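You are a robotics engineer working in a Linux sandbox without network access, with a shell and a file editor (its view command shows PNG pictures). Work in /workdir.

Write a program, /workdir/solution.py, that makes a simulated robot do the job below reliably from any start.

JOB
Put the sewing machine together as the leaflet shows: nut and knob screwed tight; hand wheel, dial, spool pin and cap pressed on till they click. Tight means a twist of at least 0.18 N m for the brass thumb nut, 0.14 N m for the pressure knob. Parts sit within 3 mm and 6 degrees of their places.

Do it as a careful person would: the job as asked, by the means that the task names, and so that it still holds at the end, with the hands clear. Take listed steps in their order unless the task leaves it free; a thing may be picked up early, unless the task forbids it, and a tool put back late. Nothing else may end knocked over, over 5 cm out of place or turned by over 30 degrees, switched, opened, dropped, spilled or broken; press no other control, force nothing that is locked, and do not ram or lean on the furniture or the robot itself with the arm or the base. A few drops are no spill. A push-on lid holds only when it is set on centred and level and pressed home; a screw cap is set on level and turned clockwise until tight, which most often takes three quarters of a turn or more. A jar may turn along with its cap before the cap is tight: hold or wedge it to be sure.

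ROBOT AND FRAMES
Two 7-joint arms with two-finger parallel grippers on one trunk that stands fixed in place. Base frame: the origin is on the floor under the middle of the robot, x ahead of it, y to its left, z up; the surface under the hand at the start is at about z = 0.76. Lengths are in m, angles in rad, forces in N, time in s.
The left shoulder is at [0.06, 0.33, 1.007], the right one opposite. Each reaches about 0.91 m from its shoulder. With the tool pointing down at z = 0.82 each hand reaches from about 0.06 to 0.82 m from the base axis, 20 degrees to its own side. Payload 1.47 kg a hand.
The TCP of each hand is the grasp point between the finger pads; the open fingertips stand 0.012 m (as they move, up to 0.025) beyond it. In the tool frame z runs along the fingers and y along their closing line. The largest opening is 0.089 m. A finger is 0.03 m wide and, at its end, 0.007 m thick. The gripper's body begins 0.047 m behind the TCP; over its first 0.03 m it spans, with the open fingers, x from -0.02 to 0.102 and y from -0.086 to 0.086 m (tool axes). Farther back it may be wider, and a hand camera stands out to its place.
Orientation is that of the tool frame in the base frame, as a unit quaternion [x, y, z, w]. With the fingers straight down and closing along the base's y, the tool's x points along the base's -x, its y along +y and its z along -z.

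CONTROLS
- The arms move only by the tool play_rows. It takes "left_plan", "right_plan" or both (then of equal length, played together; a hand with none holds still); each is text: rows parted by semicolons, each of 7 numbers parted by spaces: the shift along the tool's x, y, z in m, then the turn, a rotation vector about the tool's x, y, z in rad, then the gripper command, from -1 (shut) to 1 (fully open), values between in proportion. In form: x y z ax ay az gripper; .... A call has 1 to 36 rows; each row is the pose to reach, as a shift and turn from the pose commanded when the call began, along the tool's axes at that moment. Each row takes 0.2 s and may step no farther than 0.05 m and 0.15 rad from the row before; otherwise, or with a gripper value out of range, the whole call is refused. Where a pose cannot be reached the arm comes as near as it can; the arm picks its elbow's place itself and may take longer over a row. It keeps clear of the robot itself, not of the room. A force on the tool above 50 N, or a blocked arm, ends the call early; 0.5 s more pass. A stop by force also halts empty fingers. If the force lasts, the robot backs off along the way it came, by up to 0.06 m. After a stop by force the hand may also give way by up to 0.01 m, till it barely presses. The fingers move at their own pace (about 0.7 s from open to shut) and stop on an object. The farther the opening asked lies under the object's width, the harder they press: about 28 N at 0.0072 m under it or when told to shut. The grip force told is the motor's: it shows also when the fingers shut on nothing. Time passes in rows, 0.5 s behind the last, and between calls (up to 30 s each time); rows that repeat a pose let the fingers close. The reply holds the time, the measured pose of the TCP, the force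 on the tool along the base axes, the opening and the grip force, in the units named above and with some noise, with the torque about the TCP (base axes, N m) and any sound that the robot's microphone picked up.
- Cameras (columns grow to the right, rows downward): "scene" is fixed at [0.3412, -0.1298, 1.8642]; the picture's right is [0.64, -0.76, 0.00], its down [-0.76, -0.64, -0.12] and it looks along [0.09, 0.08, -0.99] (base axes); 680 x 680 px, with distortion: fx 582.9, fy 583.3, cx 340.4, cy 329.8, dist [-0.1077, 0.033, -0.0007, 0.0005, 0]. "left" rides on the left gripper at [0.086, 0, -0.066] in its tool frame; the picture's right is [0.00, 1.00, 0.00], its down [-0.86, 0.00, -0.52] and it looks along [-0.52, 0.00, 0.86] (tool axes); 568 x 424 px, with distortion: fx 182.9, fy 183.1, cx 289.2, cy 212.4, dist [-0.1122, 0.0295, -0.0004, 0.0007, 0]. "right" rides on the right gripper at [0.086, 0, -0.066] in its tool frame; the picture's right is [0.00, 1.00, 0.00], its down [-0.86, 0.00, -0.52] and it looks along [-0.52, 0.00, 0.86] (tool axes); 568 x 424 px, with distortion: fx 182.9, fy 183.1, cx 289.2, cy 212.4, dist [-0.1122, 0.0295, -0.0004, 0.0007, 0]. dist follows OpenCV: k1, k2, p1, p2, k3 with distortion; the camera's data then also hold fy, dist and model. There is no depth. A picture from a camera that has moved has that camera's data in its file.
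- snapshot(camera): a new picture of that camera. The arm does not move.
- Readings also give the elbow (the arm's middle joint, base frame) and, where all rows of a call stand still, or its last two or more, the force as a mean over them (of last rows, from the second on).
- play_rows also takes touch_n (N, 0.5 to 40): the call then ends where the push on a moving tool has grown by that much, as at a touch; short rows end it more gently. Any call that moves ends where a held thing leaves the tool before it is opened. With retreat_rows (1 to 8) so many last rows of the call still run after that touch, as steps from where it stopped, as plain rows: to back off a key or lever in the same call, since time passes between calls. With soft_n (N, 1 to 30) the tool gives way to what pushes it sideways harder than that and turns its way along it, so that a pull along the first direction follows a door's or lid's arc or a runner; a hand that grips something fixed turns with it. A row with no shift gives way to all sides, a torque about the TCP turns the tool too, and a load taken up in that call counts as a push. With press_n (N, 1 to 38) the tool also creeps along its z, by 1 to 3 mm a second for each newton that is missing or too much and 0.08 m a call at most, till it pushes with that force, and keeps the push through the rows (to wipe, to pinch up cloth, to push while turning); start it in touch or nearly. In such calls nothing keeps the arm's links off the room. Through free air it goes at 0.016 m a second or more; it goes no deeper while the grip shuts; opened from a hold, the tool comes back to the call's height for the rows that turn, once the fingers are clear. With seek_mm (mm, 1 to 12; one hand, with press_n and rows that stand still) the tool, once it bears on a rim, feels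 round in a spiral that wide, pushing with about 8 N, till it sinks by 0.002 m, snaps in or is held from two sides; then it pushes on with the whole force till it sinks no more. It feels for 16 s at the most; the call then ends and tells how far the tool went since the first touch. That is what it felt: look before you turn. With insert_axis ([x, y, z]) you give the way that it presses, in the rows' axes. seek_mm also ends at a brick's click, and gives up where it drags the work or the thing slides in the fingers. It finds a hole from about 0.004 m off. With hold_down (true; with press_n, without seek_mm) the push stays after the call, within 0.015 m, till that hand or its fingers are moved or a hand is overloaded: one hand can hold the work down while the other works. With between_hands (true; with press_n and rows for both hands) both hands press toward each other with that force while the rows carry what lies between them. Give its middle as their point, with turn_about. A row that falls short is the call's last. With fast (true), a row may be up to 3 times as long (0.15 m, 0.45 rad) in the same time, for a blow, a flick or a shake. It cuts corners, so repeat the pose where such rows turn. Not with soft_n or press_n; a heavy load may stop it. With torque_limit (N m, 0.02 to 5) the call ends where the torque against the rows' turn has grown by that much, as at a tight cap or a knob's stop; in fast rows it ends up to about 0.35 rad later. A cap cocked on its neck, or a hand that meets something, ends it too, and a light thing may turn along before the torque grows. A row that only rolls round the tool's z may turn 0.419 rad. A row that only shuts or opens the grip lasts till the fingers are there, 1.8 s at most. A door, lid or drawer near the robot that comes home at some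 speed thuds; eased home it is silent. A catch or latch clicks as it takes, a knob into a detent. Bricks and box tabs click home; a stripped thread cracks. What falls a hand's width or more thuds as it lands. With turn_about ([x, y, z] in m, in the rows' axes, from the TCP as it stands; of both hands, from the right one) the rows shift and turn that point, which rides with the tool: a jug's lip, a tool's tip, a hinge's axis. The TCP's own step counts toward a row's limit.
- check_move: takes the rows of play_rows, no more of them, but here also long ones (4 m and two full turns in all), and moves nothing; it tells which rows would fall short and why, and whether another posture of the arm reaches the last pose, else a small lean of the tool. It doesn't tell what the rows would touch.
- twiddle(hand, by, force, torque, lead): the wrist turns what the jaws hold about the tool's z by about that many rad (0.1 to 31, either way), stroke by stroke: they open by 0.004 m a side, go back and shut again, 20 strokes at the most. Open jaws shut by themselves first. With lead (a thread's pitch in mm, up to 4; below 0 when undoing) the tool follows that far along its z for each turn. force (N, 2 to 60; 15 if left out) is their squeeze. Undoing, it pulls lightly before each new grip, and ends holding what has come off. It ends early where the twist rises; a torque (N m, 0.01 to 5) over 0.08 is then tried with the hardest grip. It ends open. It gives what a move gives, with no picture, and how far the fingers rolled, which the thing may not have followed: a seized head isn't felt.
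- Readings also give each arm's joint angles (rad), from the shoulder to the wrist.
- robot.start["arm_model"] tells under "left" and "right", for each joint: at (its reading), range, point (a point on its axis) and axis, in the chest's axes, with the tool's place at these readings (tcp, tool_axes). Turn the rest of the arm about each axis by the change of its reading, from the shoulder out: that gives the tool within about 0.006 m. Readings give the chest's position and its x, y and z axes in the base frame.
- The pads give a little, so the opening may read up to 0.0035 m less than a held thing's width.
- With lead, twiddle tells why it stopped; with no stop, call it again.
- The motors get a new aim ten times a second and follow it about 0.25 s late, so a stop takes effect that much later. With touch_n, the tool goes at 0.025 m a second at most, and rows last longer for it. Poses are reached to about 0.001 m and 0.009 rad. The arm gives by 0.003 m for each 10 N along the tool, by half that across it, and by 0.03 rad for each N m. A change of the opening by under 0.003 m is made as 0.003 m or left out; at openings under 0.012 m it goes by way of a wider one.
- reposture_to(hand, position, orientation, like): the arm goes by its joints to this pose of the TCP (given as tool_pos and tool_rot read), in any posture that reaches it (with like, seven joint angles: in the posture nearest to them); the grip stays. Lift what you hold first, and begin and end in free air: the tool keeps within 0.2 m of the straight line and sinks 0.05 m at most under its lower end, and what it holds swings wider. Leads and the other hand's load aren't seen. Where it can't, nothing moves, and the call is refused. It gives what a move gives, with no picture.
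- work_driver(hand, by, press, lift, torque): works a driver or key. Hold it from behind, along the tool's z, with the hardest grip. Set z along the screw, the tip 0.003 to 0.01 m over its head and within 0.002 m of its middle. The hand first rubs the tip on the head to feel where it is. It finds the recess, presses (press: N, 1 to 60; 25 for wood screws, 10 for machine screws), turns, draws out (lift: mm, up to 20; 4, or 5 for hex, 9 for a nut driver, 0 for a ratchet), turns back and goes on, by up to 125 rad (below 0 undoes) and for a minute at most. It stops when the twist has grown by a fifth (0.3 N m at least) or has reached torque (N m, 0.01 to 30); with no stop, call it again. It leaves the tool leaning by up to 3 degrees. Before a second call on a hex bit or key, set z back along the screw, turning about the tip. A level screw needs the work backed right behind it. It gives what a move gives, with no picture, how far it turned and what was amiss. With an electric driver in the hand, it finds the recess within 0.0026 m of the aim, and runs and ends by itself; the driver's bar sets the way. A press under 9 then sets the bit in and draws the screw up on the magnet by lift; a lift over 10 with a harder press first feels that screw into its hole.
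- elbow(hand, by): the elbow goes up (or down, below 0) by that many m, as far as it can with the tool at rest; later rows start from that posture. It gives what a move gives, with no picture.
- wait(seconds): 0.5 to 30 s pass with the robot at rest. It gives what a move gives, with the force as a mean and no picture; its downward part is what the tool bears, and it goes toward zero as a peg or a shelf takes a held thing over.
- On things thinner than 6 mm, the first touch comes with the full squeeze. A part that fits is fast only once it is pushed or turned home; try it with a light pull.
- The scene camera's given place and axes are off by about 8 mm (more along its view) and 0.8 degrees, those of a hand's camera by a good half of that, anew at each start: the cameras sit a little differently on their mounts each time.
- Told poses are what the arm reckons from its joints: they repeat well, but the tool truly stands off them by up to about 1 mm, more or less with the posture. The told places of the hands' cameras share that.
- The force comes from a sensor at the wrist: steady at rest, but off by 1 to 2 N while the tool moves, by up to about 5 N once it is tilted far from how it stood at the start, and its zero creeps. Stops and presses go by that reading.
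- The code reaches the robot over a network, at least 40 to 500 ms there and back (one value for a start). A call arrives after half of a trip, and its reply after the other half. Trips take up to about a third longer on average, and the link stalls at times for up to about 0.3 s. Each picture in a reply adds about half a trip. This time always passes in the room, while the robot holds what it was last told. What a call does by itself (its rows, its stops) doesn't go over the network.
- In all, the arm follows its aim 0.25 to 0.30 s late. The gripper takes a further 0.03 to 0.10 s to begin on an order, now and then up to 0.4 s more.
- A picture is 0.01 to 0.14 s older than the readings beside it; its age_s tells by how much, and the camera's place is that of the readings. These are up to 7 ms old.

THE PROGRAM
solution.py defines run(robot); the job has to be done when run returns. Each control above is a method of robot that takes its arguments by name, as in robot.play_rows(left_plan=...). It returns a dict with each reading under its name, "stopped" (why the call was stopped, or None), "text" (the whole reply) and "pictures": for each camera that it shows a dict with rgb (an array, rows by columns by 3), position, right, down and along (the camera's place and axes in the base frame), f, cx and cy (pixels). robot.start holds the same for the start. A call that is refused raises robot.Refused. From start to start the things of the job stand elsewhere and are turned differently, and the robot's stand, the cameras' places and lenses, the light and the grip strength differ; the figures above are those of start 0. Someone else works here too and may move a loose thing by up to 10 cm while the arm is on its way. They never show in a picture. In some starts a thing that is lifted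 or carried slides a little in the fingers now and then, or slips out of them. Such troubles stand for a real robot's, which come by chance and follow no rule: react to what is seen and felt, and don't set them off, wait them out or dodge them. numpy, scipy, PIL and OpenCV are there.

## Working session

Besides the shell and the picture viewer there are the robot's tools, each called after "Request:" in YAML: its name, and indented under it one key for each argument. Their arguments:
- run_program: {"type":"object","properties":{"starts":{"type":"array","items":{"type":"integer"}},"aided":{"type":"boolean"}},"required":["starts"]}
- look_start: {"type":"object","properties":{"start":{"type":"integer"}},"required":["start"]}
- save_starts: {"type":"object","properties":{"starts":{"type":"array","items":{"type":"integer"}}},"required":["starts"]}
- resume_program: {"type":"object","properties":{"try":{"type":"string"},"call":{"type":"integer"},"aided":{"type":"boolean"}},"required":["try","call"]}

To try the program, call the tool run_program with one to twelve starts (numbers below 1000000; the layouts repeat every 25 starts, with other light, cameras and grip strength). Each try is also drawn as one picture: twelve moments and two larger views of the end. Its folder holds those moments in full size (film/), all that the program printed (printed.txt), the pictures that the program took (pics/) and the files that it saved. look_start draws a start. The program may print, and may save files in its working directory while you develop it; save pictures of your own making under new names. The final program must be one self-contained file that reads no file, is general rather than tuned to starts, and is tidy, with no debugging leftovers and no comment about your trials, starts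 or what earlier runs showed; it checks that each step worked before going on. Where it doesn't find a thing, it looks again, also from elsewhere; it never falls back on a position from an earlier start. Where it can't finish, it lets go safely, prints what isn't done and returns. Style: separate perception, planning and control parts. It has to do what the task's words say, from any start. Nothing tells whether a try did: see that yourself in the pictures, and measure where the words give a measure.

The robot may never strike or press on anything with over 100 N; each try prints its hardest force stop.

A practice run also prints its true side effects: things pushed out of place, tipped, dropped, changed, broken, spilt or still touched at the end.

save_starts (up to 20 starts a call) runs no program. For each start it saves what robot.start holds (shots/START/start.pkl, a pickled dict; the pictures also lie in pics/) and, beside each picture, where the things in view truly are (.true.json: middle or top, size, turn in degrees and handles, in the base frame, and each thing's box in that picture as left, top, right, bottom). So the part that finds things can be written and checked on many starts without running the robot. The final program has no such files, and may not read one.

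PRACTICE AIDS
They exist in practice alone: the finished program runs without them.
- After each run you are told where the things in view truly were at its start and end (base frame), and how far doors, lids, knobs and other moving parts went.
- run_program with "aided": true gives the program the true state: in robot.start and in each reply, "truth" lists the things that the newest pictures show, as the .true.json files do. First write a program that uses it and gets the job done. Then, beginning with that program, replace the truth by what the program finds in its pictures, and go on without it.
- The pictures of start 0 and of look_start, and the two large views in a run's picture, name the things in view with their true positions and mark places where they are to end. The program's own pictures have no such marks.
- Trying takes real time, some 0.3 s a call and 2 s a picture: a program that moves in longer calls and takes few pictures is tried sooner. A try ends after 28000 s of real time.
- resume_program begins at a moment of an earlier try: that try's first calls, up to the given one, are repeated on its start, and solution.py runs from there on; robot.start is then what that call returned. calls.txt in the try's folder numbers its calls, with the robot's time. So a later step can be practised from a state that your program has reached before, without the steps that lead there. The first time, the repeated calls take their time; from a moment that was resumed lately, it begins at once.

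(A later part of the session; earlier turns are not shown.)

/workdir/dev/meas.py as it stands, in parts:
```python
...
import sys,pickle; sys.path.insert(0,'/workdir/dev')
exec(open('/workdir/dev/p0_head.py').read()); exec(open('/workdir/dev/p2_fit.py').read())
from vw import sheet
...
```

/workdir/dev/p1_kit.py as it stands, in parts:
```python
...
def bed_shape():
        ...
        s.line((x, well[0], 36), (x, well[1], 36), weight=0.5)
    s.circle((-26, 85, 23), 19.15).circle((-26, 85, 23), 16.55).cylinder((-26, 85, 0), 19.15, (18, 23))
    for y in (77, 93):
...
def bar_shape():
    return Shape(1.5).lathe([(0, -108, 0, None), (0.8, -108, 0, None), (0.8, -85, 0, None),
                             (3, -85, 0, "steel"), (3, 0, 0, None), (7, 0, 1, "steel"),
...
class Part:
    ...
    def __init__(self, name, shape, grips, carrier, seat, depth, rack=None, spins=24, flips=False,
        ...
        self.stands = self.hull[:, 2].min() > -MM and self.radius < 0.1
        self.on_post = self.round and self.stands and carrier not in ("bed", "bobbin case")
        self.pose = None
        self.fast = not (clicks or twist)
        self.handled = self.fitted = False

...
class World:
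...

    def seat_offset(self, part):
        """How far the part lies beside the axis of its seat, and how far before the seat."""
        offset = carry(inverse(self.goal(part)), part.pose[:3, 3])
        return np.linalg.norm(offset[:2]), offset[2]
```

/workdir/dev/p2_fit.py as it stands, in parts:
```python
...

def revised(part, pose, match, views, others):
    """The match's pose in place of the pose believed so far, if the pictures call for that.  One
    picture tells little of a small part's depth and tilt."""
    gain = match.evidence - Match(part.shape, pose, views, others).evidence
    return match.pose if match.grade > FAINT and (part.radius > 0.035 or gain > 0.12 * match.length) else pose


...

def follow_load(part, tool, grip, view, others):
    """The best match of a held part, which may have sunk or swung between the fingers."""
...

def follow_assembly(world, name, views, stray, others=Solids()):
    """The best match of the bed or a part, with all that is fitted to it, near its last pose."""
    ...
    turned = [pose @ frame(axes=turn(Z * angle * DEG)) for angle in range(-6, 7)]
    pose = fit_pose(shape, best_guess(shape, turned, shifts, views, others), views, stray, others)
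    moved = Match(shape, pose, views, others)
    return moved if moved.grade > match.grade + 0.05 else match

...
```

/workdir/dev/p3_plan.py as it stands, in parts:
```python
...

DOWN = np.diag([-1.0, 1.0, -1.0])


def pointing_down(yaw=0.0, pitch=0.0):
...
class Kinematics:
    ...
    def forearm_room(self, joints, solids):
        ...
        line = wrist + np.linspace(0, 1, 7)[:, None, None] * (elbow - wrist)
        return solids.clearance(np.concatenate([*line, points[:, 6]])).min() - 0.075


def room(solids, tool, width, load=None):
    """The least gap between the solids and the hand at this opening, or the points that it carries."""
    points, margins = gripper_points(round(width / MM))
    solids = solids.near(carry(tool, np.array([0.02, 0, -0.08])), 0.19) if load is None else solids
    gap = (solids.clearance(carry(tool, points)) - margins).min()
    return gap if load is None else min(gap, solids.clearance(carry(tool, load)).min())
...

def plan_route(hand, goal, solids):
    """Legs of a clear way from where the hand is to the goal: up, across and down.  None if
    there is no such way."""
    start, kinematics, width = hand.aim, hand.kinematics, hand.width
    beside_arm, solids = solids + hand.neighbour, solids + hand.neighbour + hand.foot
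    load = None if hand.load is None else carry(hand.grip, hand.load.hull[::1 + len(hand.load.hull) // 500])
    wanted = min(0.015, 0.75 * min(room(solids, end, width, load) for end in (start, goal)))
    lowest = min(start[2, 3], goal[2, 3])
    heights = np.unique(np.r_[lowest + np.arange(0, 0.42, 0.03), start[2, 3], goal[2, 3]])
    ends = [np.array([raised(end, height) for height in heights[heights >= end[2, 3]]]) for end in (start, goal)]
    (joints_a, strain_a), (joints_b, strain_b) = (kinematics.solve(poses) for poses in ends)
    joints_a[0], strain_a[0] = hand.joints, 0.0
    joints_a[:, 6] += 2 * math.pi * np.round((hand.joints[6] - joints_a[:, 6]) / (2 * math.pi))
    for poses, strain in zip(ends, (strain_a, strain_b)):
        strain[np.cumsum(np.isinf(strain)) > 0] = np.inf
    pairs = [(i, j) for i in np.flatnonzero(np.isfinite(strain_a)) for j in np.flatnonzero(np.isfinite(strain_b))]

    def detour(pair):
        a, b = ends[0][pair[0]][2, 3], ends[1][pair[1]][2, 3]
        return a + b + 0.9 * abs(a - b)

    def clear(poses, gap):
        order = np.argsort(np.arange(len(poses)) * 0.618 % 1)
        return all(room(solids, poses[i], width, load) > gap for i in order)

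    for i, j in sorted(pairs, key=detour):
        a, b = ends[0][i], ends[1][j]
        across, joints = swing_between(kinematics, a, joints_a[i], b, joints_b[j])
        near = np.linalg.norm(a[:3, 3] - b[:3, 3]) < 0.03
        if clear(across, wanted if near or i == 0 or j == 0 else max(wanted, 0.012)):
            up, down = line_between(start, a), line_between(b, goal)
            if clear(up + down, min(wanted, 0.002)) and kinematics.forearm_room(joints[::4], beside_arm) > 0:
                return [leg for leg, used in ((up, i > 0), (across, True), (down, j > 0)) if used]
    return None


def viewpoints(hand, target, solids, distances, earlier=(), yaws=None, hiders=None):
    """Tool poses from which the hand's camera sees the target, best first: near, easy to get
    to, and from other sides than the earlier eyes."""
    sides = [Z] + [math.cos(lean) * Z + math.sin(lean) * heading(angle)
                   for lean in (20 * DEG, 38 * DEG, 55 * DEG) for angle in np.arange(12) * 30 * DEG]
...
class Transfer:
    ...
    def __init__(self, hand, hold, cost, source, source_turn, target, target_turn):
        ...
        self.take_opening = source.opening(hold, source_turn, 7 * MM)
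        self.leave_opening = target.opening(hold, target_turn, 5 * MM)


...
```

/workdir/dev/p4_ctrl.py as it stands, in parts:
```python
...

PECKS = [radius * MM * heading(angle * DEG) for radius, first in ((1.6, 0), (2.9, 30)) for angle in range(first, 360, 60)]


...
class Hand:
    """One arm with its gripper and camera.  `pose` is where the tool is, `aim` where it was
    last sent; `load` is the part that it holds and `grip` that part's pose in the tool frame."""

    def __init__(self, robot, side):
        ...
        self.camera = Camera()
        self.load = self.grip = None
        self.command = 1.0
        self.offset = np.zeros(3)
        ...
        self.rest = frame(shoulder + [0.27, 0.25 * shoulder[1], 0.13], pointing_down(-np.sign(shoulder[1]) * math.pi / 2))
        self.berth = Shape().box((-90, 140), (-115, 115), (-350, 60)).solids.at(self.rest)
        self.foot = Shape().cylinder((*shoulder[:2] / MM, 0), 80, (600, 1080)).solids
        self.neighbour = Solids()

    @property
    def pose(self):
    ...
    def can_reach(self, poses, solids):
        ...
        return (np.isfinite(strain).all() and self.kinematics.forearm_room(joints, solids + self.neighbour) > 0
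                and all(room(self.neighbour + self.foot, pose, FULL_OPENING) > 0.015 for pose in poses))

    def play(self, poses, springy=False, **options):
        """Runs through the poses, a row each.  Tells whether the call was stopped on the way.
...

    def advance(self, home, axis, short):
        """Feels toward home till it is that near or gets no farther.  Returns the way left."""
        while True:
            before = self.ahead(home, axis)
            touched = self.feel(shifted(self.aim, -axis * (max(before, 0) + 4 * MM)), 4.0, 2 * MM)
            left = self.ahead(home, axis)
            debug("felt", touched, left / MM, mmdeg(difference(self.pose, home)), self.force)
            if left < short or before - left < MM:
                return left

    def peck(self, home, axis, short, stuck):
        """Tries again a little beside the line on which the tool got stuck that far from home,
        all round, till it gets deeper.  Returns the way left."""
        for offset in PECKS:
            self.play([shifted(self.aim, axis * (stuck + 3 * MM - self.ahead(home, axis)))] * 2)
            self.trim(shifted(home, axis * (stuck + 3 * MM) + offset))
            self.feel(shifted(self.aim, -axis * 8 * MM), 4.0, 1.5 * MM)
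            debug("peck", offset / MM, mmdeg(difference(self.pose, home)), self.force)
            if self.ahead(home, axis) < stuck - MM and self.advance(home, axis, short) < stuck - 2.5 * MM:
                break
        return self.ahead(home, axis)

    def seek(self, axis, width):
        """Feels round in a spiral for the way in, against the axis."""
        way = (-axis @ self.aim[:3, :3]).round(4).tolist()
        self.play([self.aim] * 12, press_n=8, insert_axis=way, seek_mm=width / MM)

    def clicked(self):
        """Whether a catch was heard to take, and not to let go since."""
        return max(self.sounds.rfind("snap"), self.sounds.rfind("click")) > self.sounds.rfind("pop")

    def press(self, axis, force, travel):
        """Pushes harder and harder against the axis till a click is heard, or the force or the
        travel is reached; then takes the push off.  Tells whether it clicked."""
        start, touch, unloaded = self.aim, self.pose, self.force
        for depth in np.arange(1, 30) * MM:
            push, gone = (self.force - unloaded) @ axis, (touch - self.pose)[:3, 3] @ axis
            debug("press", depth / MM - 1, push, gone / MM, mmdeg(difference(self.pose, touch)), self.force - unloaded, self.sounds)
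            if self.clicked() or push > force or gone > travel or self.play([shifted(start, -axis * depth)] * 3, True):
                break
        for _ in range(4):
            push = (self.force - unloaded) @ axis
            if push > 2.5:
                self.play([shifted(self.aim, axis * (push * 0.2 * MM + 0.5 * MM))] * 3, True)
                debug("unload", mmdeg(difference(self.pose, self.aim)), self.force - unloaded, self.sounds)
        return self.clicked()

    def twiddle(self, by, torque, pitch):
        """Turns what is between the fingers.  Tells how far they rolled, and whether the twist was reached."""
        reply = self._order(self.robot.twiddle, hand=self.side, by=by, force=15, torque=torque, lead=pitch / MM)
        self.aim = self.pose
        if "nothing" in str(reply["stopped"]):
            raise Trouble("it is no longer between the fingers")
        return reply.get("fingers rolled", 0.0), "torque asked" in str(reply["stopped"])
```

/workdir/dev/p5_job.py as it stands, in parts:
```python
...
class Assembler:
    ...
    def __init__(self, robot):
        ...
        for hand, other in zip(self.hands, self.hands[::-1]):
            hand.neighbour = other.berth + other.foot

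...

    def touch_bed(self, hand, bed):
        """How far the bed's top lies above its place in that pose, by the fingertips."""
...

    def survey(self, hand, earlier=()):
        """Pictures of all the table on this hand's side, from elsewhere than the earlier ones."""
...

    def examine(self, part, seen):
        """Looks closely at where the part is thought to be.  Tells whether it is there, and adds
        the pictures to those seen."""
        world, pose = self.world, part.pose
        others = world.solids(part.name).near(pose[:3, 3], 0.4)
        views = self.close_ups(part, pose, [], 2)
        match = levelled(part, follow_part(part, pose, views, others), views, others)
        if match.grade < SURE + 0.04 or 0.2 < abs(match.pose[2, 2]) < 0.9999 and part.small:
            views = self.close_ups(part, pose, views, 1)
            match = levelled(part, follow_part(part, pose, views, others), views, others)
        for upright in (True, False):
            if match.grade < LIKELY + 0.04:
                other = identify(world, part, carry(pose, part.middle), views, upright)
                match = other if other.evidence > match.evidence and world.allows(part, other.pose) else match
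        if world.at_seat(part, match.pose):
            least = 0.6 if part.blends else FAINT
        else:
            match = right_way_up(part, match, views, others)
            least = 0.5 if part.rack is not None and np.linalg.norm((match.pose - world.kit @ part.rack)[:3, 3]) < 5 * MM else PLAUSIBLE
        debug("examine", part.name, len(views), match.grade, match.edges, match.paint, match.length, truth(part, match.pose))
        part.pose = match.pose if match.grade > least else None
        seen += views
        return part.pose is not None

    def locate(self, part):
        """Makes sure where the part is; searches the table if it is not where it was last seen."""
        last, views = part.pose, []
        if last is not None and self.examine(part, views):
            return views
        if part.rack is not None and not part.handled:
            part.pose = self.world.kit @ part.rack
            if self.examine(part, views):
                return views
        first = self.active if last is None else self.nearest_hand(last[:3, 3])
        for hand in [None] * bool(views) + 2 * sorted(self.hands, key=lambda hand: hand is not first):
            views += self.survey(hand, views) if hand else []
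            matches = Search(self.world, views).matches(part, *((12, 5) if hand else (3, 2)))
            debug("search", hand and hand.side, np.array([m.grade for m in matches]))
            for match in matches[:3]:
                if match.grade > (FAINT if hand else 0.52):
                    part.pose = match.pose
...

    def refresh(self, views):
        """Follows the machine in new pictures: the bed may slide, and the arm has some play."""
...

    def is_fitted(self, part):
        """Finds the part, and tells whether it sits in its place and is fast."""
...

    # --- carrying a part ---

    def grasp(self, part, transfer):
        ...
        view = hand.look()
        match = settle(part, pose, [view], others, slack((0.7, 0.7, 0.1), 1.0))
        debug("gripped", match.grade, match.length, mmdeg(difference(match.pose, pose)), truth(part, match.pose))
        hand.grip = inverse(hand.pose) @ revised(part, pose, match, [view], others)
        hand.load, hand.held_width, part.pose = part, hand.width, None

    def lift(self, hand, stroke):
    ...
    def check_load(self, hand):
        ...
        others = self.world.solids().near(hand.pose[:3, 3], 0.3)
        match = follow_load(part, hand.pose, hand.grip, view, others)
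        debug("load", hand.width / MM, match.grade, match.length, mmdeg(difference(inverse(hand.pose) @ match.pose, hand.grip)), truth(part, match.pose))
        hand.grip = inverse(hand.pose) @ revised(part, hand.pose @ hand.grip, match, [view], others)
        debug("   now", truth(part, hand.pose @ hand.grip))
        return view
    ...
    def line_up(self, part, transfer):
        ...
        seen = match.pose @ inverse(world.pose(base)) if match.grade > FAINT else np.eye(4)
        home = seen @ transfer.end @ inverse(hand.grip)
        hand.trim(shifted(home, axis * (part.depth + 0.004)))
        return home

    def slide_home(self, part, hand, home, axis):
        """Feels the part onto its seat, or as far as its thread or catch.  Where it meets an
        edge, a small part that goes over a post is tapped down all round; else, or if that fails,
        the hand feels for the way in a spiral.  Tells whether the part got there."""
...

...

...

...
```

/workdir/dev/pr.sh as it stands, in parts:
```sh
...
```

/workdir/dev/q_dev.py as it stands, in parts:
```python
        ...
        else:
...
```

View /tmp/a.png

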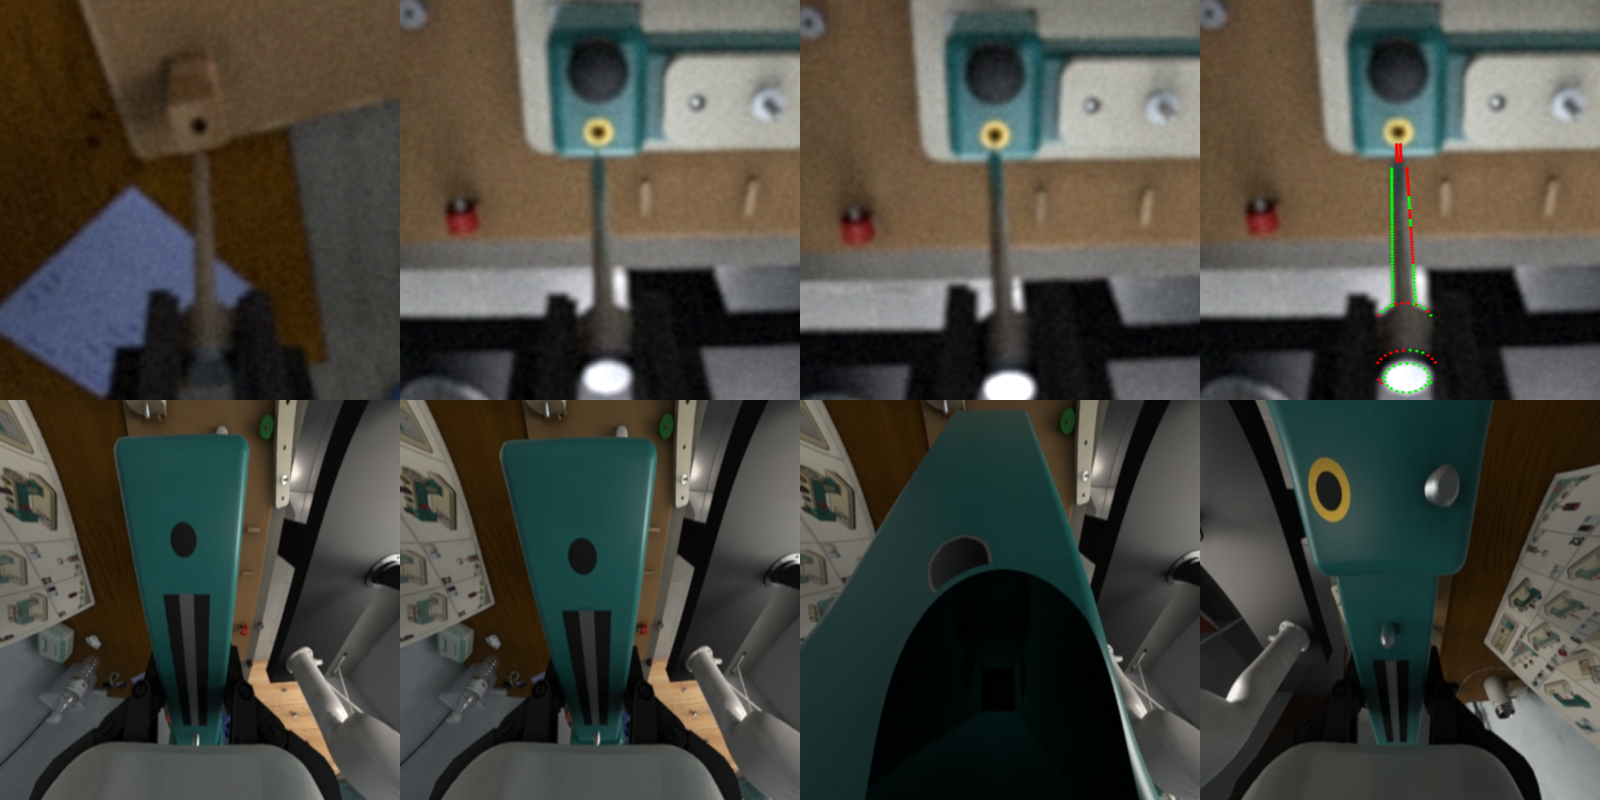

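```bash
cd /workdir; for f in runs/0{12,13,14,15,16,17,18,19,20}_start*/printed.txt; do d=$(dirname $f); n=$(grep -ac "\] shut" $f); echo "$(basename $d) grips $n: $(grep -a 'slipped' $f | grep -a TROUBLE | sed 's/ t[0-9]* c[0-9]*//; s/TROUBLE//; s/it slipped.*//' | tr '\n' ';')"; grep -a -B14 "held thing left" $d/trace.txt 2>/dev/null | grep -a "^#\|tool_pos" | cut -c1-60 | tr '\n' ' '; echo; done | grep -v '^$' | cut -c1-600
```

```text
012_start3 grips 5: [98]  feed dog ;
right_tool_pos: [0.331, -0.4129, 1.1375] 
013_start3 grips 2: 
014_start28 grips 1: 
014_start29 grips 8: 
015_start29 grips 3: 
016_start29 grips 2: [244]  pressure knob ;
right_tool_pos: [0.3296, -0.4121, 1.1368] 
017_start29 grips 2: 
018_start29 grips 6: 
019_start29 grips 2: 
019_start50 grips 20: [216]  top cover ;
right_tool_pos: [0.2741, -0.0503, 0.8209] 
019_start51 grips 0: 
019_start64 grips 19: 
019_start69 grips 19: [335]  pressure knob ;
right_tool_pos: [0.3299, -0.413, 1.1364] 
020_start76 grips 13: [534]  winder bobbin ;
right_tool_pos: [0.3595, 0.2827, 0.8213] 
020_start77 grips 1: 
020_start79 grips 2: 
020_start80 grips 19: [153]  lower bobbin ;[193]  lower bobbin ;
right_tool_pos: [0.3297, -0.4126, 1.1365] right_tool_pos: [0.3297, -0.4126, 1.1365] right_tool_pos: [0.3297, -0.4126, 1.1365] 
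020_start82 grips 21: [345]  brass thumb nut ;
right_tool_pos: [0.3301, -0.414, 1.1369] right_tool_pos: [0.5192, -0.216, 0.9747] 
020_start91 grips 18: 
020_start93 grips 19: [258]  brass thumb nut ;[578]  winder bobbin ;
right_tool_pos: [0.356, -0.1032, 0.9352] right_tool_pos: [0.3288, -0.4129, 1.1357] 
020_start95 grips 18: 
```

```bash
cd /workdir; show(){ echo "-- $1 $2"; grep -a -A22 "^#$2 " runs/$1/trace.txt | grep -a "^#\|tool_pos\|stopped\|heard" | cut -c1-130 | head -6; dev/pr.sh $1 $(($2-5)) $(($2+12)) "mispl\|elbow" 130 | grep -a "shut\|load\|examine" | head -4; }; show 019_start50 216; show 019_start69 335; show 020_start80 153; show 020_start80 193;  show 020_start82 345; show 020_start93 258; show 020_start93 578; show 016_start29 244; show 012_start3 98
```

```text
-- 019_start50 216
#216 play_rows {'right_plan': '8 rows .. 0.00106 0.01165 -0.03299 0.00000 0.00000 0.00000 -1.00000', 'touch_n': 25.0}
left_tool_pos: [0.3311, 0.4131, 1.1365]
right_tool_pos: [0.2741, -0.0503, 0.8209]
stopped in row 6 (right hand): the held thing left the tool; the commanded pose is now the measured one
#217 play_rows {'right_plan': '4 rows .. 0.00000 0.00000 0.00000 0.00000 0.00000 0.00000 -0.82022'}
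[214] shut 38.1 38.2 [-0.06 -0.54 0.22] [0.2 0.4 0.3 0.2 -0.1 -0.1] 23.2
[222] examine top cover 2 0.87 0.83 0.99 1282.94 at [279.6 -50.5 782.3] tilt 19.8 ERR [-0.4 0.5 0.3] tt 19
-- 019_start69 335
#335 play_rows {'left_plan': '31 rows .. -0.14196 -0.18451 -0.06130 -0.73507 0.75178 1.55999 -1.00000'}
left_tool_pos: [0.65, 0.2434, 0.8804]
right_tool_pos: [0.3299, -0.413, 1.1364]
stopped in row 24 (left hand): the held thing left the tool; the commanded pose is now the measured one
#336 play_rows {'left_plan': '4 rows .. 0.00000 0.00000 0.00000 0.00000 0.00000 0.00000 -0.82022'}
[331] shut 24.8 25.0 [-0.77 0.64 -0.81] [0.1 -0.3 -0.3 0.1 0.2 -0.2] 28.3
[334] load 24.8 0.62 176.29 [-0.1 0. -0.1 0. -0.5 0.2] at [727.1 252.5 807.1] tilt 88.9 ERR [0.1 -0.5 0.1] tt 90
[344] examine pressure knob 3 0.74 0.71 0.85 586.54 at [648.1 236. 776.5] tilt 0.0 ERR [1.1 0. -0.5] tt 0
-- 020_start80 153
#153 play_rows {'left_plan': '32 rows .. -0.21297 -0.05198 -0.10525 -0.00535 -0.00433 1.88935 -1.00000'}
left_tool_pos: [0.6547, 0.3788, 0.9436]
right_tool_pos: [0.3297, -0.4126, 1.1365]
heard: thud
[149] shut 20.0 20.2 [-0.24 -0.37 0.6 ] [0.1 -0.2 -0.3 0. 0.2 0.1] 27.5
[152] load 20.0 0.74 130.25 [-0. 0.2 0.1 -0.2 1.1 0. ] at [661.9 463.2 802.2] tilt 179.4 ERR [-1.1 2.2 1.2] tt 1
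[163] examine lower bobbin 3 0.18 0.25 0.05 357.24 at [661.1 382.7 779.3] tilt 90.0 ERR [14.1 -38.3 13.3] tt 180
-- 020_start80 193
#193 play_rows {'left_plan': '35 rows .. -0.11931 0.28510 -0.01257 -0.01413 0.00032 1.58607 -1.00000'}
left_tool_pos: [0.5905, 0.2187, 0.9313]
right_tool_pos: [0.3297, -0.4126, 1.1365]
heard: thud
[189] shut 20.0 20.2 [-0.55 0.09 0.37] [-0.4 0.3 -0.2 -0.1 -0.1 0. ] 28.0
[192] load 20.0 0.79 131.26 [-0. -0.4 0.4 0.3 -0.5 0. ] at [648.5 422.8 802.3] tilt 179.4 ERR [0.5 0.8 1.3] tt 179
[201] examine lower bobbin 3 0.25 0.29 0.19 416.77 at [597.9 224.5 779.5] tilt 71.1 ERR [-1.1 -17.5 4.5] tt 180
-- 020_start82 345
#345 play_rows {'right_plan': '34 rows .. -0.37944 0.06080 0.05979 -0.13340 -0.00295 -1.03687 -1.00000'}
left_tool_pos: [0.3306, 0.4111, 1.1382]
right_tool_pos: [0.5192, -0.216, 0.9747]
heard: thud
stopped in row 8 (right hand): the held thing left the tool; the commanded pose is now the measured one
[341] shut 26.0 27.0 [-0.03 -0.1 0.53] [0.5 -0.6 0.6 0. -0.1 -0. ] 27.9
[344] load 26.0 0.45 174.67 [-0.1 0.1 -0.2 0.4 -1.8 -0. ] at [519.7 -212.4 810.9] tilt 1.8 ERR [-0.3 0.6 0.9] tt 1
[355] examine brass thumb nut 3 0.3 0.19 0.62 551.18 at [518.4 -226.4 786.5] tilt 90.0 ERR [3.4 5.6 4.5] tt 90
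-- 020_start93 258
#258 play_rows {'right_plan': '30 rows .. -0.02496 -0.12697 -0.14350 -0.00833 0.00281 -1.82679 -1.00000'}
left_tool_pos: [0.33, 0.4111, 1.1379]
right_tool_pos: [0.356, -0.1032, 0.9352]
heard: thud
stopped in row 10 (right hand): the held thing left the tool; the commanded pose is now the measured one
[254] shut 26.8 27.0 [0.06 -0.09 0.26] [-0.8 0.1 -0.1 -0.1 -0.1 -0. ] 28.0
[257] load 26.8 0.75 193.79 [-0.1 -0.1 0. -0.3 0.8 0. ] at [336.6 -114. 811.2] tilt 0.8 ERR [0.6 -0. 0.2] tt 0
[267] examine brass thumb nut 3 0.69 0.61 0.88 598.33 at [348. -106.3 776.3] tilt 0.0 ERR [0. -0.3 0.3] tt 0
-- 020_start93 578
#578 play_rows {'left_plan': '23 rows .. -0.05022 0.25182 -0.15978 0.01529 0.02517 -1.03711 -1.00000'}
left_tool_pos: [0.4687, 0.2607, 0.9663]
right_tool_pos: [0.3288, -0.4129, 1.1357]
heard: thud
stopped in row 10 (left hand): the held thing left the tool; the commanded pose is now the measured one
[574] shut 20.0 20.2 [-0.71 0.11 0.14] [-0.5 -0.3 -0.4 0.1 0.1 0.1] 28.1
[577] load 20.0 0.79 139.99 [0.1 -0. -0.2 0.1 -0.4 0. ] at [438. 306.2 810.4] tilt 178.2 ERR [-0. 0.2 -0.6] tt 0
[587] examine winder bobbin 3 0.15 0.19 0.06 390.05 at [458.7 259.2 781.8] tilt 73.7 ERR [28.7 7.2 6.8] tt 180
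-- 016_start29 244
#244 play_rows {'left_plan': '32 rows .. -0.17145 0.00492 -0.14274 -0.00488 -0.00720 1.88742 -1.00000'}
left_tool_pos: [0.5716, 0.2348, 0.9577]
right_tool_pos: [0.3296, -0.4121, 1.1368]
heard: thud
stopped in row 20 (left hand): the held thing left the tool; the commanded pose is now the measured one
[240] shut 24.8 25.0 [0.3 -0.37 0.36] [-0.5 -0.3 -0.1 -0. 0.2 0.1]
[243] load 24.8 0.59 168.45 [-0.2 -0. 0.1 0.4 -0.8 0. ] at [559.5 324. 803.6] tilt 0.9 ERR [-0.5 1. 0.6] tt 0
[253] examine pressure knob 3 0.7 0.69 0.76 583.14 at [565.7 236.7 782.2] tilt 89.9 ERR [-0.3 0.7 1.2] tt 90
-- 012_start3 98
#98 play_rows {'left_plan': '5 rows .. -0.00000 -0.00000 -0.03500 0.00000 0.00000 0.00000 -1.00000'}
left_tool_pos: [0.451, 0.2403, 0.833]
right_tool_pos: [0.331, -0.4129, 1.1375]
[96] shut 28.1 27.8 [0.53 -0.06 0.29] [-0.1 -0.3 0.7 0.1 -0. 0.2]
[104] examine feed dog 2 0.72 0.71 0.81 469.35 at [450.2 239.5 777.3] tilt 0.0 ERR [-0.8 -0.5 0.3] tt 0
```

```bash
cd /workdir/dev; mkdir -p bak20; cp p*.py q_dev.py bak20/; cat > /tmp/e1.py <<'E'
exec(open('/tmp/ed.py').read())
# --- kit
sub('p1_kit.py',
 '.cylinder((-26, 85, 0), 19.15, (18, 23))','.cylinder((-26, 85, 0), 19.15, (18, 22))',
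 '''        self.on_post = self.round and self.stands and carrier not in ("bed", "bobbin case")
''','''        self.on_post = self.round and self.stands and carrier not in ("bed", "bobbin case")
        self.pivots = self.radius > 0.055
''')
# --- perception
sub('p2_fit.py',
'''def revised(part, pose, match, views, others):
    """The match's pose in place of the pose believed so far, if the pictures call for that.  One
    picture tells little of a small part's depth and tilt."""
    gain = match.evidence - Match(part.shape, pose, views, others).evidence
    return match.pose if match.grade > FAINT and (part.radius > 0.035 or gain > 0.12 * match.length) else pose
''','''def grounded(world, part, match, views, others):
    """The height of a small part that rests on the board or the table is known better than
    pictures tell it."""
    hull = carry(match.pose, part.hull)
    lowest = hull[hull[:, 2] < hull[:, 2].min() + MM]
    gap = hull[:, 2].min() - np.median(world.floor(lowest))
    if not part.small or abs(gap) > 3 * MM or world.over_bed(lowest).any():
        return match
    rested = settle(part, shifted(match.pose, -0.8 * gap * Z), views, others, slack((2, 2, 0.02), (0.02, 0.02, 2)), (1.2, 0.7))
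    rested.grade = max(rested.grade, match.grade)
    return rested


def well_seen(part):
    """Whether one picture tells the part's depth and tilt."""
    return not (part.small or part.round)


def revised(part, pose, match, views, others):
    """The match's pose in place of the pose believed so far, if the pictures call for that."""
    gain = match.evidence - Match(part.shape, pose, views, others).evidence
    return match.pose if match.grade > FAINT and (well_seen(part) or gain > 0.12 * match.length) else pose
''')
swap('p2_fit.py','def follow_load(','def follow_assembly(','''def settle_load(part, tool, pose, view, others):
    """Fits a held part near a pose; the pads let it slide and swing, but only between them."""
    stray = slack((0.3, 0.3, 3), 1e3) + slack((1e3, 0.3, 1e3), (0.7, 4, 0.7), tool[:3, :3])
    return settle(part, pose, [view], others, stray)


def follow_load(part, tool, grip, view, others):
    """The best match of a held part, which may have sunk or swung between the fingers."""
    pose, pads = tool @ grip, carry(tool, Z * 0.015)
    shifts, angles = np.outer(np.arange(-4, 13, 1.5) * MM, -way_out(tool)), range(-18, 19, 3)
    kept = settle_load(part, tool, pose, view, others)
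    if well_seen(part) and kept.grade < LIKELY:
        shifts, angles = grid(np.arange(-12, 13, 2), [0], np.arange(-12, 13, 2)) @ tool[:3, :3].T * MM, range(-40, 41, 2)
    swings = [frame(pads, turn(tool[:3, 1] * angle * DEG)) @ frame(-pads) @ pose for angle in angles]
    slid = settle_load(part, tool, best_guess(part.shape, swings, shifts, [view], others), view, others)
    return slid if slid.grade > kept.grade + 0.05 and slid.evidence > kept.evidence else kept


''')
sub('p2_fit.py','''    pose = fit_pose(shape, best_guess(shape, turned, shifts, views, others), views, stray, others)
''','''    pose = fit_pose(shape, best_guess(shape, turned, shifts, views, others), views,
                    slack((2, 2, 0.1), (0.01, 0.01, 1)), others)
''')
# --- planning
swap('p3_plan.py','def plan_route(','def viewpoints(','''def plan_route(hand, goal, solids):
    """Legs of a clear way from where the hand is to the goal: up, across and down, after a step
    aside if the hand is hemmed in from above.  None if there is no such way."""
    beside_arm, solids = solids + hand.neighbour, solids + hand.neighbour + hand.foot
    load = None if hand.load is None else carry(hand.grip, hand.load.hull[::1 + len(hand.load.hull) // 500])
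    wanted = min(0.015, 0.75 * min(room(solids, end, hand.width, load) for end in (hand.aim, goal)))

    def clear(poses, gap=min(wanted, 0.002)):
        order = np.argsort(np.arange(len(poses)) * 0.618 % 1)
        return all(room(solids, poses[i], hand.width, load) > gap for i in order)

    def route(start):
        lowest = min(start[2, 3], goal[2, 3])
        heights = np.unique(np.r_[lowest + np.arange(0, 0.42, 0.03), start[2, 3], goal[2, 3]])
        starts, goals = (np.array([raised(end, height) for height in heights[heights >= end[2, 3]]]) for end in (start, goal))
        (joints_a, strain_a), (joints_b, strain_b) = hand.kinematics.solve(starts), hand.kinematics.solve(goals)
        if start is hand.aim:
            joints_a[0], strain_a[0] = hand.joints, 0.0
        joints_a[:, 6] += 2 * math.pi * np.round((hand.joints[6] - joints_a[:, 6]) / (2 * math.pi))
        pairs = grid(*(np.flatnonzero(np.cumsum(np.isinf(strain)) == 0) for strain in (strain_a, strain_b)))
        over_start, over_goal = starts[pairs[:, 0], 2, 3], goals[pairs[:, 1], 2, 3]
        for i, j in pairs[np.argsort(over_start + over_goal + 0.9 * np.abs(over_start - over_goal), kind="stable")]:
            across, joints = swing_between(hand.kinematics, starts[i], joints_a[i], goals[j], joints_b[j])
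            near = np.linalg.norm((starts[i] - goals[j])[:3, 3]) < 0.03
            if clear(across, wanted if near or i == 0 or j == 0 else max(wanted, 0.012)):
                up, down = line_between(start, starts[i]), line_between(goals[j], goal)
                needed = min(0.0, hand.kinematics.forearm_room(hand.joints[None], beside_arm) - 0.01)
                if clear(up + down) and hand.kinematics.forearm_room(joints[::4], beside_arm) > needed:
                    return [leg for leg, used in ((up, i > 0), (across, True), (down, j > 0)) if used]
        return None

    legs = route(hand.aim)
    if legs or hand.kinematics.has_headroom(hand.aim, beside_arm):
        return legs
    for length, angle in grid((0.05, 0.1, 0.2), np.arange(8) * 45 * DEG):
        aside = line_between(hand.aim, shifted(hand.aim, length * heading(angle)))
        legs = hand.kinematics.has_headroom(aside[-1], beside_arm) and clear(aside) and route(aside[-1])
        if legs:
            return [aside] + legs
    return None


''')
sub('p3_plan.py','''        return solids.clearance(np.concatenate([*line, points[:, 6]])).min() - 0.075
''','''        return solids.clearance(np.concatenate([*line, points[:, 6]])).min() - 0.075

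    def has_headroom(self, tool, solids):
        """Whether the hand and forearm can rise from this pose to above the machine."""
        high = raised(tool, TRAVEL_HEIGHT)
        joints, strain = self.solve(high[None])
        return room(solids, high, 0.05) > 0.015 and np.isfinite(strain[0]) and self.forearm_room(joints, solids) > 0
''',
'''DOWN = np.diag([-1.0, 1.0, -1.0])
''','''DOWN = np.diag([-1.0, 1.0, -1.0])
TRAVEL_HEIGHT = TABLE_HEIGHT + 0.27
''',
'''        self.leave_opening = target.opening(hold, target_turn, 5 * MM)
''','''        self.cramped = target.gap(hold, target_turn) < MM
        self.leave_opening = self.width + 1.2 * MM if self.cramped else target.opening(hold, target_turn, 5 * MM)
''')
E
python /tmp/e1.py; cd /workdir; python - <<'E'
exec(open('/workdir/dev/lib.py').read())
for p in kit_parts(): print(p.name, round(p.radius*1e3), p.small,p.round,p.on_post,p.pivots)
E
```

```text
bobbin case 17 True True False False
feed dog 18 True False False False
lower bobbin 12 True True False False
needle plate 54 False False False False
machine arm 128 False False False True
top cover 85 False False False True
brass thumb nut 15 True True True False
pressure knob 15 True True True False
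needle bar 50 False True False False
spool pin 33 True True False False
tension dial 20 True True False False
hand wheel 38 True True False False
winder bobbin 12 True True True False
felt pad 14 True True True False
cotton reel 24 True True True False
spool cap 13 True True True False
```

```bash
cd /workdir/dev; cat > /tmp/e2.py <<'E'
exec(open('/tmp/ed.py').read())
sub('p1_kit.py','[(0, -108, 0, None), (0.8, -108, 0, None),','[(0, -108, 0, None), (0.8, -108, 0.1, None),')
sub('p3_plan.py','''        return room(solids, high, 0.05) > 0.015 and np.isfinite(strain[0]) and self.forearm_room(joints, solids) > 0
''','''        return room(solids, high, 0.05) > 0.015 and (np.isinf(strain[0]) or self.forearm_room(joints, solids) > 0)
''')
sub('p4_ctrl.py',
'''        self.berth = Shape().box((-90, 140), (-115, 115), (-350, 60)).solids.at(self.rest)
        self.foot = Shape().cylinder((*shoulder[:2] / MM, 0), 80, (600, 1080)).solids
''','''        self.foot = Shape().cylinder((*shoulder[:2] / MM, 0), 80, (600, 1080)).solids
        self.berth = (Shape().box((-90, 140), (-115, 115), (-350, 60)).solids.at(self.rest)
                      + Shape().cylinder((*shoulder[:2] / MM, 0), 130, (600, 1300)).solids)
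''',
'''        self.load = self.grip = None
''','''        self.load = self.grip = self.pictured_grip = None
''',
'''    last sent; `load` is the part that it holds and `grip` that part's pose in the tool frame."""''',
'''    last sent; `load` is the part that it holds, `grip` that part's pose in the tool frame, and
    `pictured_grip` that pose as the camera alone makes it out."""''',
'''                and all(room(self.neighbour + self.foot, pose, FULL_OPENING) > 0.015 for pose in poses))
''','''                and all(room(self.neighbour + self.foot, pose, FULL_OPENING) > 0.015 for pose in poses)
                and self.kinematics.has_headroom(poses[0], self.neighbour))
''')
swap('p4_ctrl.py','    def advance(self','    def seek(self','''    def advance(self, home, axis, short):
        """Feels toward home till it is that near or gets no farther.  Returns the way left."""
        while True:
            before = self.ahead(home, axis)
            touched = self.feel(shifted(self.aim, -axis * (max(before, 0) + 4 * MM)), 4.0, 2 * MM)
            left = self.ahead(home, axis)
            debug("felt", touched, left / MM, mmdeg(difference(self.pose, home)), self.force)
            if left < short or before - left < MM:
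                return left

    def enter(self, home, axis, mouth, touch):
        """Feels, with no more than that touch, whether the part goes past the mouth of its seat,
        which lies that far before home."""
        for _ in range(2):
            if not self.feel(shifted(self.aim, axis * (mouth - 5 * MM - self.ahead(home, axis))), touch, 1.2 * MM):
                return True
            debug("enter", mmdeg(difference(self.pose, home)), self.force)
        return False

    def peck(self, home, axis, stuck, offsets, touch):
        """Taps down beside the line on which the part got stuck that far before home, at one
        offset after another, till it goes in.  Tells whether it did."""
        for offset in offsets:
            self.play([shifted(self.aim, axis * (stuck + 3 * MM - self.ahead(home, axis)))] * 2)
            self.trim(shifted(home, axis * (stuck + 3 * MM) + offset))
            self.feel(shifted(self.aim, -axis * 8 * MM), touch, 1.2 * MM)
            debug("peck", offset / MM, mmdeg(difference(self.pose, home)), self.force)
            if self.ahead(home, axis) < stuck - MM:
                self.feel(shifted(self.aim, -axis * 4 * MM), touch, 1.2 * MM)
                if self.ahead(home, axis) < stuck - 2.5 * MM:
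                    return True
        return False

''')
swap('p4_ctrl.py','    def press(self','    def twiddle(self','''    def press(self, axis, force, travel):
        """Pushes harder and harder against the axis, yielding to what pushes sideways, till a
        click is heard, or the force or the travel is reached; then takes the push off.  Tells
        whether it clicked."""
        touch, unloaded = self.pose, self.force

        def step(along):
            aside = self.force - unloaded - (self.force - unloaded) @ axis * axis
            return self.play([shifted(self.aim, along * axis + YIELD * aside)] * 3, True)

        for _ in range(30):
            push, gone = (self.force - unloaded) @ axis, (touch - self.pose)[:3, 3] @ axis
            debug("press", push, gone / MM, mmdeg(difference(self.pose, touch)), self.force - unloaded, self.sounds)
            if self.clicked() or push > force or gone > travel or step(-MM):
                break
        for _ in range(4):
            push = (self.force - unloaded) @ axis
            if push > 2.5:
                step(push * YIELD + 0.5 * MM)
                debug("unload", mmdeg(difference(self.pose, self.aim)), self.force - unloaded, self.sounds)
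        return self.clicked()

    def rub(self, shift):
        """Drags what the fingertips rest on by the shift and once round a small circle."""
        end = shifted(self.aim, shift)
        circle = [shifted(end, 1.2 * MM * heading(angle * DEG)) for angle in range(0, 361, 45)]
        self.play([self.aim] * 4 + line_between(self.aim, end, 0.7 * MM) + circle + [end] * 3, press_n=3)

''')
sub('p4_ctrl.py','''PECKS = [radius * MM * heading(angle * DEG) for radius, first in ((1.6, 0), (2.9, 30)) for angle in range(first, 360, 60)]
''','''PECKS = np.array([radius * MM * heading(angle * DEG)
                  for radius, first in ((1.6, 0), (2.9, 30)) for angle in range(first, 360, 60)])
YIELD = 0.2 * MM    # how far the tool gives way for each newton
''')
sub('p5_job.py','hand.neighbour = other.berth + other.foot','hand.neighbour = other.berth')
swap('p5_job.py','    def examine(self','    def refresh(self','''    def examine(self, part, seen):
        """Looks closely at where the part is thought to be.  Tells whether it is there, and adds
        the pictures to those seen."""
        world, guesses = self.world, [part.pose]
        views = self.close_ups(part, part.pose, [], 2)
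        if np.linalg.norm(world.seat_offset(part)) < 0.03:
            seat = world.goal(part)
            self.refresh(views)
            if np.linalg.norm((world.goal(part) - seat)[:3, 3]) > 2 * MM:
                guesses.append(world.goal(part) @ inverse(seat) @ part.pose)
        others = world.solids(part.name).near(part.pose[:3, 3], 0.4)

        def best_match():
            return max((levelled(part, follow_part(part, guess, views, others), views, others) for guess in guesses),
                       key=lambda match: match.evidence)

        match = best_match()
        if match.grade < SURE + 0.04 or 0.2 < abs(match.pose[2, 2]) < 0.9999 and part.small:
            views = self.close_ups(part, part.pose, views, 1)
            match = best_match()
        for upright in (True, False):
            if match.grade < LIKELY + 0.04:
                other = identify(world, part, carry(guesses[-1], part.middle), views, upright)
                match = other if other.evidence > match.evidence and world.allows(part, other.pose) else match
        if world.at_seat(part, match.pose):
            least = 0.6 if part.blends else FAINT
        else:
            match = grounded(world, part, right_way_up(part, match, views, others), views, others)
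            least = 0.5 if world.at_rack(part, match.pose) else PLAUSIBLE
        debug("examine", part.name, len(views), match.grade, match.edges, match.paint, match.length, truth(part, match.pose))
        part.pose = match.pose if match.grade > least else None
        seen += views
        return part.pose is not None

    def locate(self, part):
        """Makes sure where the part is.  If it is not where it was last seen, tries its seat or
        rack, and then searches the table."""
        world, last, views = self.world, part.pose, []
        if last is not None and self.examine(part, views):
            return
        first = self.active if last is None else self.nearest_hand(last[:3, 3])
        for hand in [None] + 2 * sorted(self.hands, key=lambda hand: hand is not first):
            views += self.survey(hand, views) if hand else []
            matches = Search(world, views).matches(part, *((12, 5) if hand else (3, 2))) if views else []
            debug("search", hand and hand.side, np.array([m.grade for m in matches]))
            guesses = [match.pose for match in matches[:3] if match.grade > (FAINT if hand else 0.52)]
            if hand is None:
                guesses += [world.goal(part)] * part.offered + ([] if part.rack is None else [world.kit @ part.rack])
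            for part.pose in guesses:
                if self.examine(part, views):
                    return
        raise Trouble("it was not found")

''')
swap('p5_job.py','    def is_fitted(self','    # --- carrying','''    def pat(self, part):
        """Tells by the height of its top whether a part lies in its seat, and rubs it in if it
        rests on the seat's edge."""
        world, goal = self.world, self.world.goal(part)
        top = carry(goal, Z * part.hull[:, 2].max())
        hand = self.nearest_hand(top)
        for offset in [(goal - part.pose)[:3, 3] * [1, 1, 0], 2 * MM * X, -2 * MM * X, None]:
            height = self.touch(hand, top, world.solids(part.name))
            debug("pat", part.name, height / MM, offset)
            if not MM < height < 7 * MM or offset is None:
                break
            hand.rub(offset)
        hand.move(shifted(hand.aim, Z * 0.03))
        return -2 * MM < height < MM

    def is_fitted(self, part):
        """Finds the part, and tells whether it sits in its place and is fast."""
        world = self.world
        if part.blends and part.offered and part.pose is not None and world.at_seat(part, part.pose) and self.pat(part):
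            part.pose = world.goal(part)
            return True
        self.locate(part)
        allowed = 1.5 if part.clicks else 0.85
        if allowed < self.misplacement(part) < 2 * allowed:
            self.locate(part)
        if self.misplacement(part) > allowed:
            part.fast = not (part.clicks or part.twist)
            return False
        return part.fast

''')
swap('p5_job.py','    def touch_bed(self','    def survey(self','''    def touch(self, hand, spot, solids):
        """Sets the shut fingertips down on a spot.  Returns how far above the spot they came to rest."""
        self.use(hand)
        tools = np.array([frame(spot + Z * finger_reach(0), pointing_down(yaw)) for yaw in np.arange(16) * 22.5 * DEG])
        joints, strain = hand.kinematics.solve(tools)
        gaps = np.array([room(solids, shifted(tool, Z * 0.004), 0) for tool in tools])
        tool = tools[np.argmin(strain + 0.4 * np.abs(joints - hand.joints).max(1) + 100 * (gaps < gaps.max() - MM))]
        if hand.width > 0.005:
            hand.spread(0.001, self.world.solids())
        hand.go(shifted(tool, Z * 0.015), solids)
        hand.feel(shifted(tool, -Z * 0.01), 2.0, 2 * MM)
        return hand.ahead(tool, Z)

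    def touch_bed(self, hand, bed):
        """How far the bed's top lies above its place in that pose."""
        height = self.touch(hand, carry(bed, np.array([-0.02, 0.01, BED_HEIGHT])), self.world.solids())
        hand.move(shifted(hand.aim, Z * 0.055), 1.0)
        hand.spread(FULL_OPENING, self.world.solids())
        if height < -9 * MM:
            raise Trouble("the bed was not felt")
        return height

''')
sub('p5_job.py',
'''        match = settle(part, pose, [view], others, slack((0.7, 0.7, 0.1), 1.0))
''','''        square = np.allclose(squared(part, pose), pose, atol=0.003) and not well_seen(part)
        match = settle(part, pose, [view], others, slack((0.7, 0.7, 0.1), 0.02 if square else 1.0))
''',
'''        hand.grip = inverse(hand.pose) @ revised(part, pose, match, [view], others)
        hand.load, hand.held_width, part.pose = part, hand.width, None
''','''        pose = revised(part, pose, match, [view], others)
        pictured = pose if well_seen(part) else settle_load(part, hand.pose, pose, view, others).pose
        hand.grip, hand.pictured_grip = inverse(hand.pose) @ pose, inverse(hand.pose) @ pictured
        hand.load, hand.held_width, part.pose = part, hand.width, None
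''',
'''        match = follow_load(part, hand.pose, hand.grip, view, others)
        debug("load", hand.width / MM, match.grade, match.length, mmdeg(difference(inverse(hand.pose) @ match.pose, hand.grip)), truth(part, match.pose))
        hand.grip = inverse(hand.pose) @ revised(part, hand.pose @ hand.grip, match, [view], others)
''','''        match = follow_load(part, hand.pose, hand.pictured_grip, view, others)
        debug("load", hand.width / MM, match.grade, match.length, mmdeg(difference(inverse(hand.pose) @ match.pose, hand.pictured_grip)), truth(part, match.pose))
        pictured = inverse(hand.pose) @ revised(part, hand.pose @ hand.pictured_grip, match, [view], others)
        hand.grip, hand.pictured_grip = pictured @ inverse(hand.pictured_grip) @ hand.grip, pictured
''',
'''        home = seen @ transfer.end @ inverse(hand.grip)
        hand.trim(''','''        home = seen @ transfer.end @ inverse(hand.grip)
        if match.grade > PLAUSIBLE and np.linalg.norm((seen @ transfer.end - transfer.end)[:3, 3]) > 2.5 * MM:
            world.move("bed", seen @ world.pose("bed"))
            transfer.end = seen @ transfer.end
        hand.trim(''',
'''        hand, goal = transfer.hand, self.world.goal(part)
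        axis = goal[:3, 2]
''','''        hand, goal, part.offered = transfer.hand, self.world.goal(part), True
        axis = goal[:3, 2]
''',
'''            part.fast = self.screw_tight(part, hand, home)
        self.let_go(hand, transfer.leave_opening)
        if part.clicks:
            part.fast = hand.clicked()
            part.pose = goal if part.fast else part.pose
''','''            part.fast = self.screw_tight(part, hand, home)
        elif transfer.cramped and not part.clicks:
            hand.play([shifted(hand.aim, axis * 1.5 * MM)] * 2)
        self.let_go(hand, transfer.leave_opening)
        if part.clicks:
            part.fast = hand.clicked()
            part.pose = self.world.goal(part) if part.fast else part.pose
''',
'''        if hand.command < 0.9:
            hand.open(hand.width + 0.008)
        hand.play(line_between(hand.aim, shifted(hand.aim, way_out(hand.aim) * 0.03)))
''','''        if hand.holding():
            hand.open(hand.width + 0.008)
        if room(self.world.solids(), hand.aim, hand.width) < 0.015:
            hand.play(line_between(hand.aim, shifted(hand.aim, way_out(hand.aim) * 0.03)))
''')
swap('p5_job.py','    def slide_home(self','    def screw_tight(self','''    def slide_home(self, part, hand, home, axis):
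        """Feels the part onto its seat, or as far as its thread or catch.  Where it meets an
        edge, a part that goes over a post or would swing in the fingers is tapped down all round;
        else, or if that fails, the hand feels for the way in a spiral.  Tells whether the part
        got there."""
        short = part.thread + 1.5 * MM if part.twist else (4.5 * MM if part.clicks else 1.5 * MM)
        if part.pivots and not hand.enter(home, axis, part.depth, 1.5):
            if not hand.peck(home, axis, hand.ahead(home, axis), PECKS * (2.2 if part.round else 1), 1.5):
                return False
        left = hand.advance(home, axis, short)
        if part.on_post and left > max(short, part.depth - 3 * MM) and hand.peck(home, axis, left, PECKS, 4.0):
            left = hand.advance(home, axis, short)
        for width in (4 * MM, 6 * MM):
            if left > short and not (part.on_post and part.clicks) and not (part.pivots and left > part.depth - 0.035):
                hand.seek(axis, width)
                debug("seek", mmdeg(difference(hand.pose, home)), hand.force, hand.reply["stopped"])
                left = hand.advance(home, axis, short)
        beside = np.linalg.norm(np.cross((hand.pose - home)[:3, 3], axis))
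        near_enough = part.depth - 3 * MM if part.clicks else min(short + 2.5 * MM, part.depth / 2)
        return hand.ahead(home, axis) < max(short, near_enough) and beside < (8 * MM if part.pivots else 5.5 * MM)

''')
sub('p1_kit.py','self.handled = self.fitted = False','self.handled = self.offered = self.fitted = False',
'''    def seat_offset(self, part):
        """How far the part lies beside the axis of its seat, and how far before the seat."""
''','''    def at_rack(self, part, pose):
        return part.rack is not None and np.linalg.norm((pose - self.kit @ part.rack)[:3, 3]) < 5 * MM

    def seat_offset(self, part):
        """How far the part lies beside the axis of its seat, and how far before the seat."""
''')
sub('q_dev.py',"new.pose,new.fitted,new.fast,new.handled=old.pose,old.fitted,old.fast,getattr(old,'handled',False);","new.pose,new.fitted,new.fast,new.handled,new.offered=old.pose,old.fitted,old.fast,getattr(old,'handled',False),getattr(old,'offered',False);",
"            a.world.board,a.world.bed=board_shape(),bed_shape()\n","            a.world.board,a.world.bed=board_shape(),bed_shape()\n            for h,o in zip(a.hands,a.hands[::-1]): h.neighbour=Shape().box((-90, 140), (-115, 115), (-350, 60)).solids.at(o.rest)+Shape().cylinder((*o.kinematics.shoulder[:2] / MM, 0), 130, (600, 1300)).solids\n")
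E
python /tmp/e2.py; cat build.sh; cat /tmp/t20.py | head -40
```

```text
#!/bin/bash
cd /workdir/dev; cat p[0-9]*.py "$@" > ../solution.py; python -m py_compile ../solution.py && wc -l ../solution.py
exec(open('/workdir/dev/lib.py').read())
a,V=load_try('018'); w=a.world; w.bed_shift=np.eye(4)
a.hands=Assembler(type("R",(),{"start":pickle.load(open("/workdir/shots/4/start.pkl","rb"))})).hands
for n in ['spool pin','tension dial','hand wheel','winder bobbin','felt pad','cotton reel','spool cap']:
    p=w.parts[n]; t=time.process_time()
    if n in('spool pin','tension dial'): p.pose=w.kit@p.rack; p.fitted=False
    tr,fin=plan_move(w,p,[(h,0) for h in a.hands],[],False)
    print(n,fin,tr and (tr.hand.side,round(tr.cost,2),tr.hold[:3,3]/MM,turn_vector(tr.hold[:3,:3]@DOWN)/DEG,tr.take_opening,tr.leave_opening),round(time.process_time()-t,1))
    p.pose=w.goal(p); p.fitted=True
```

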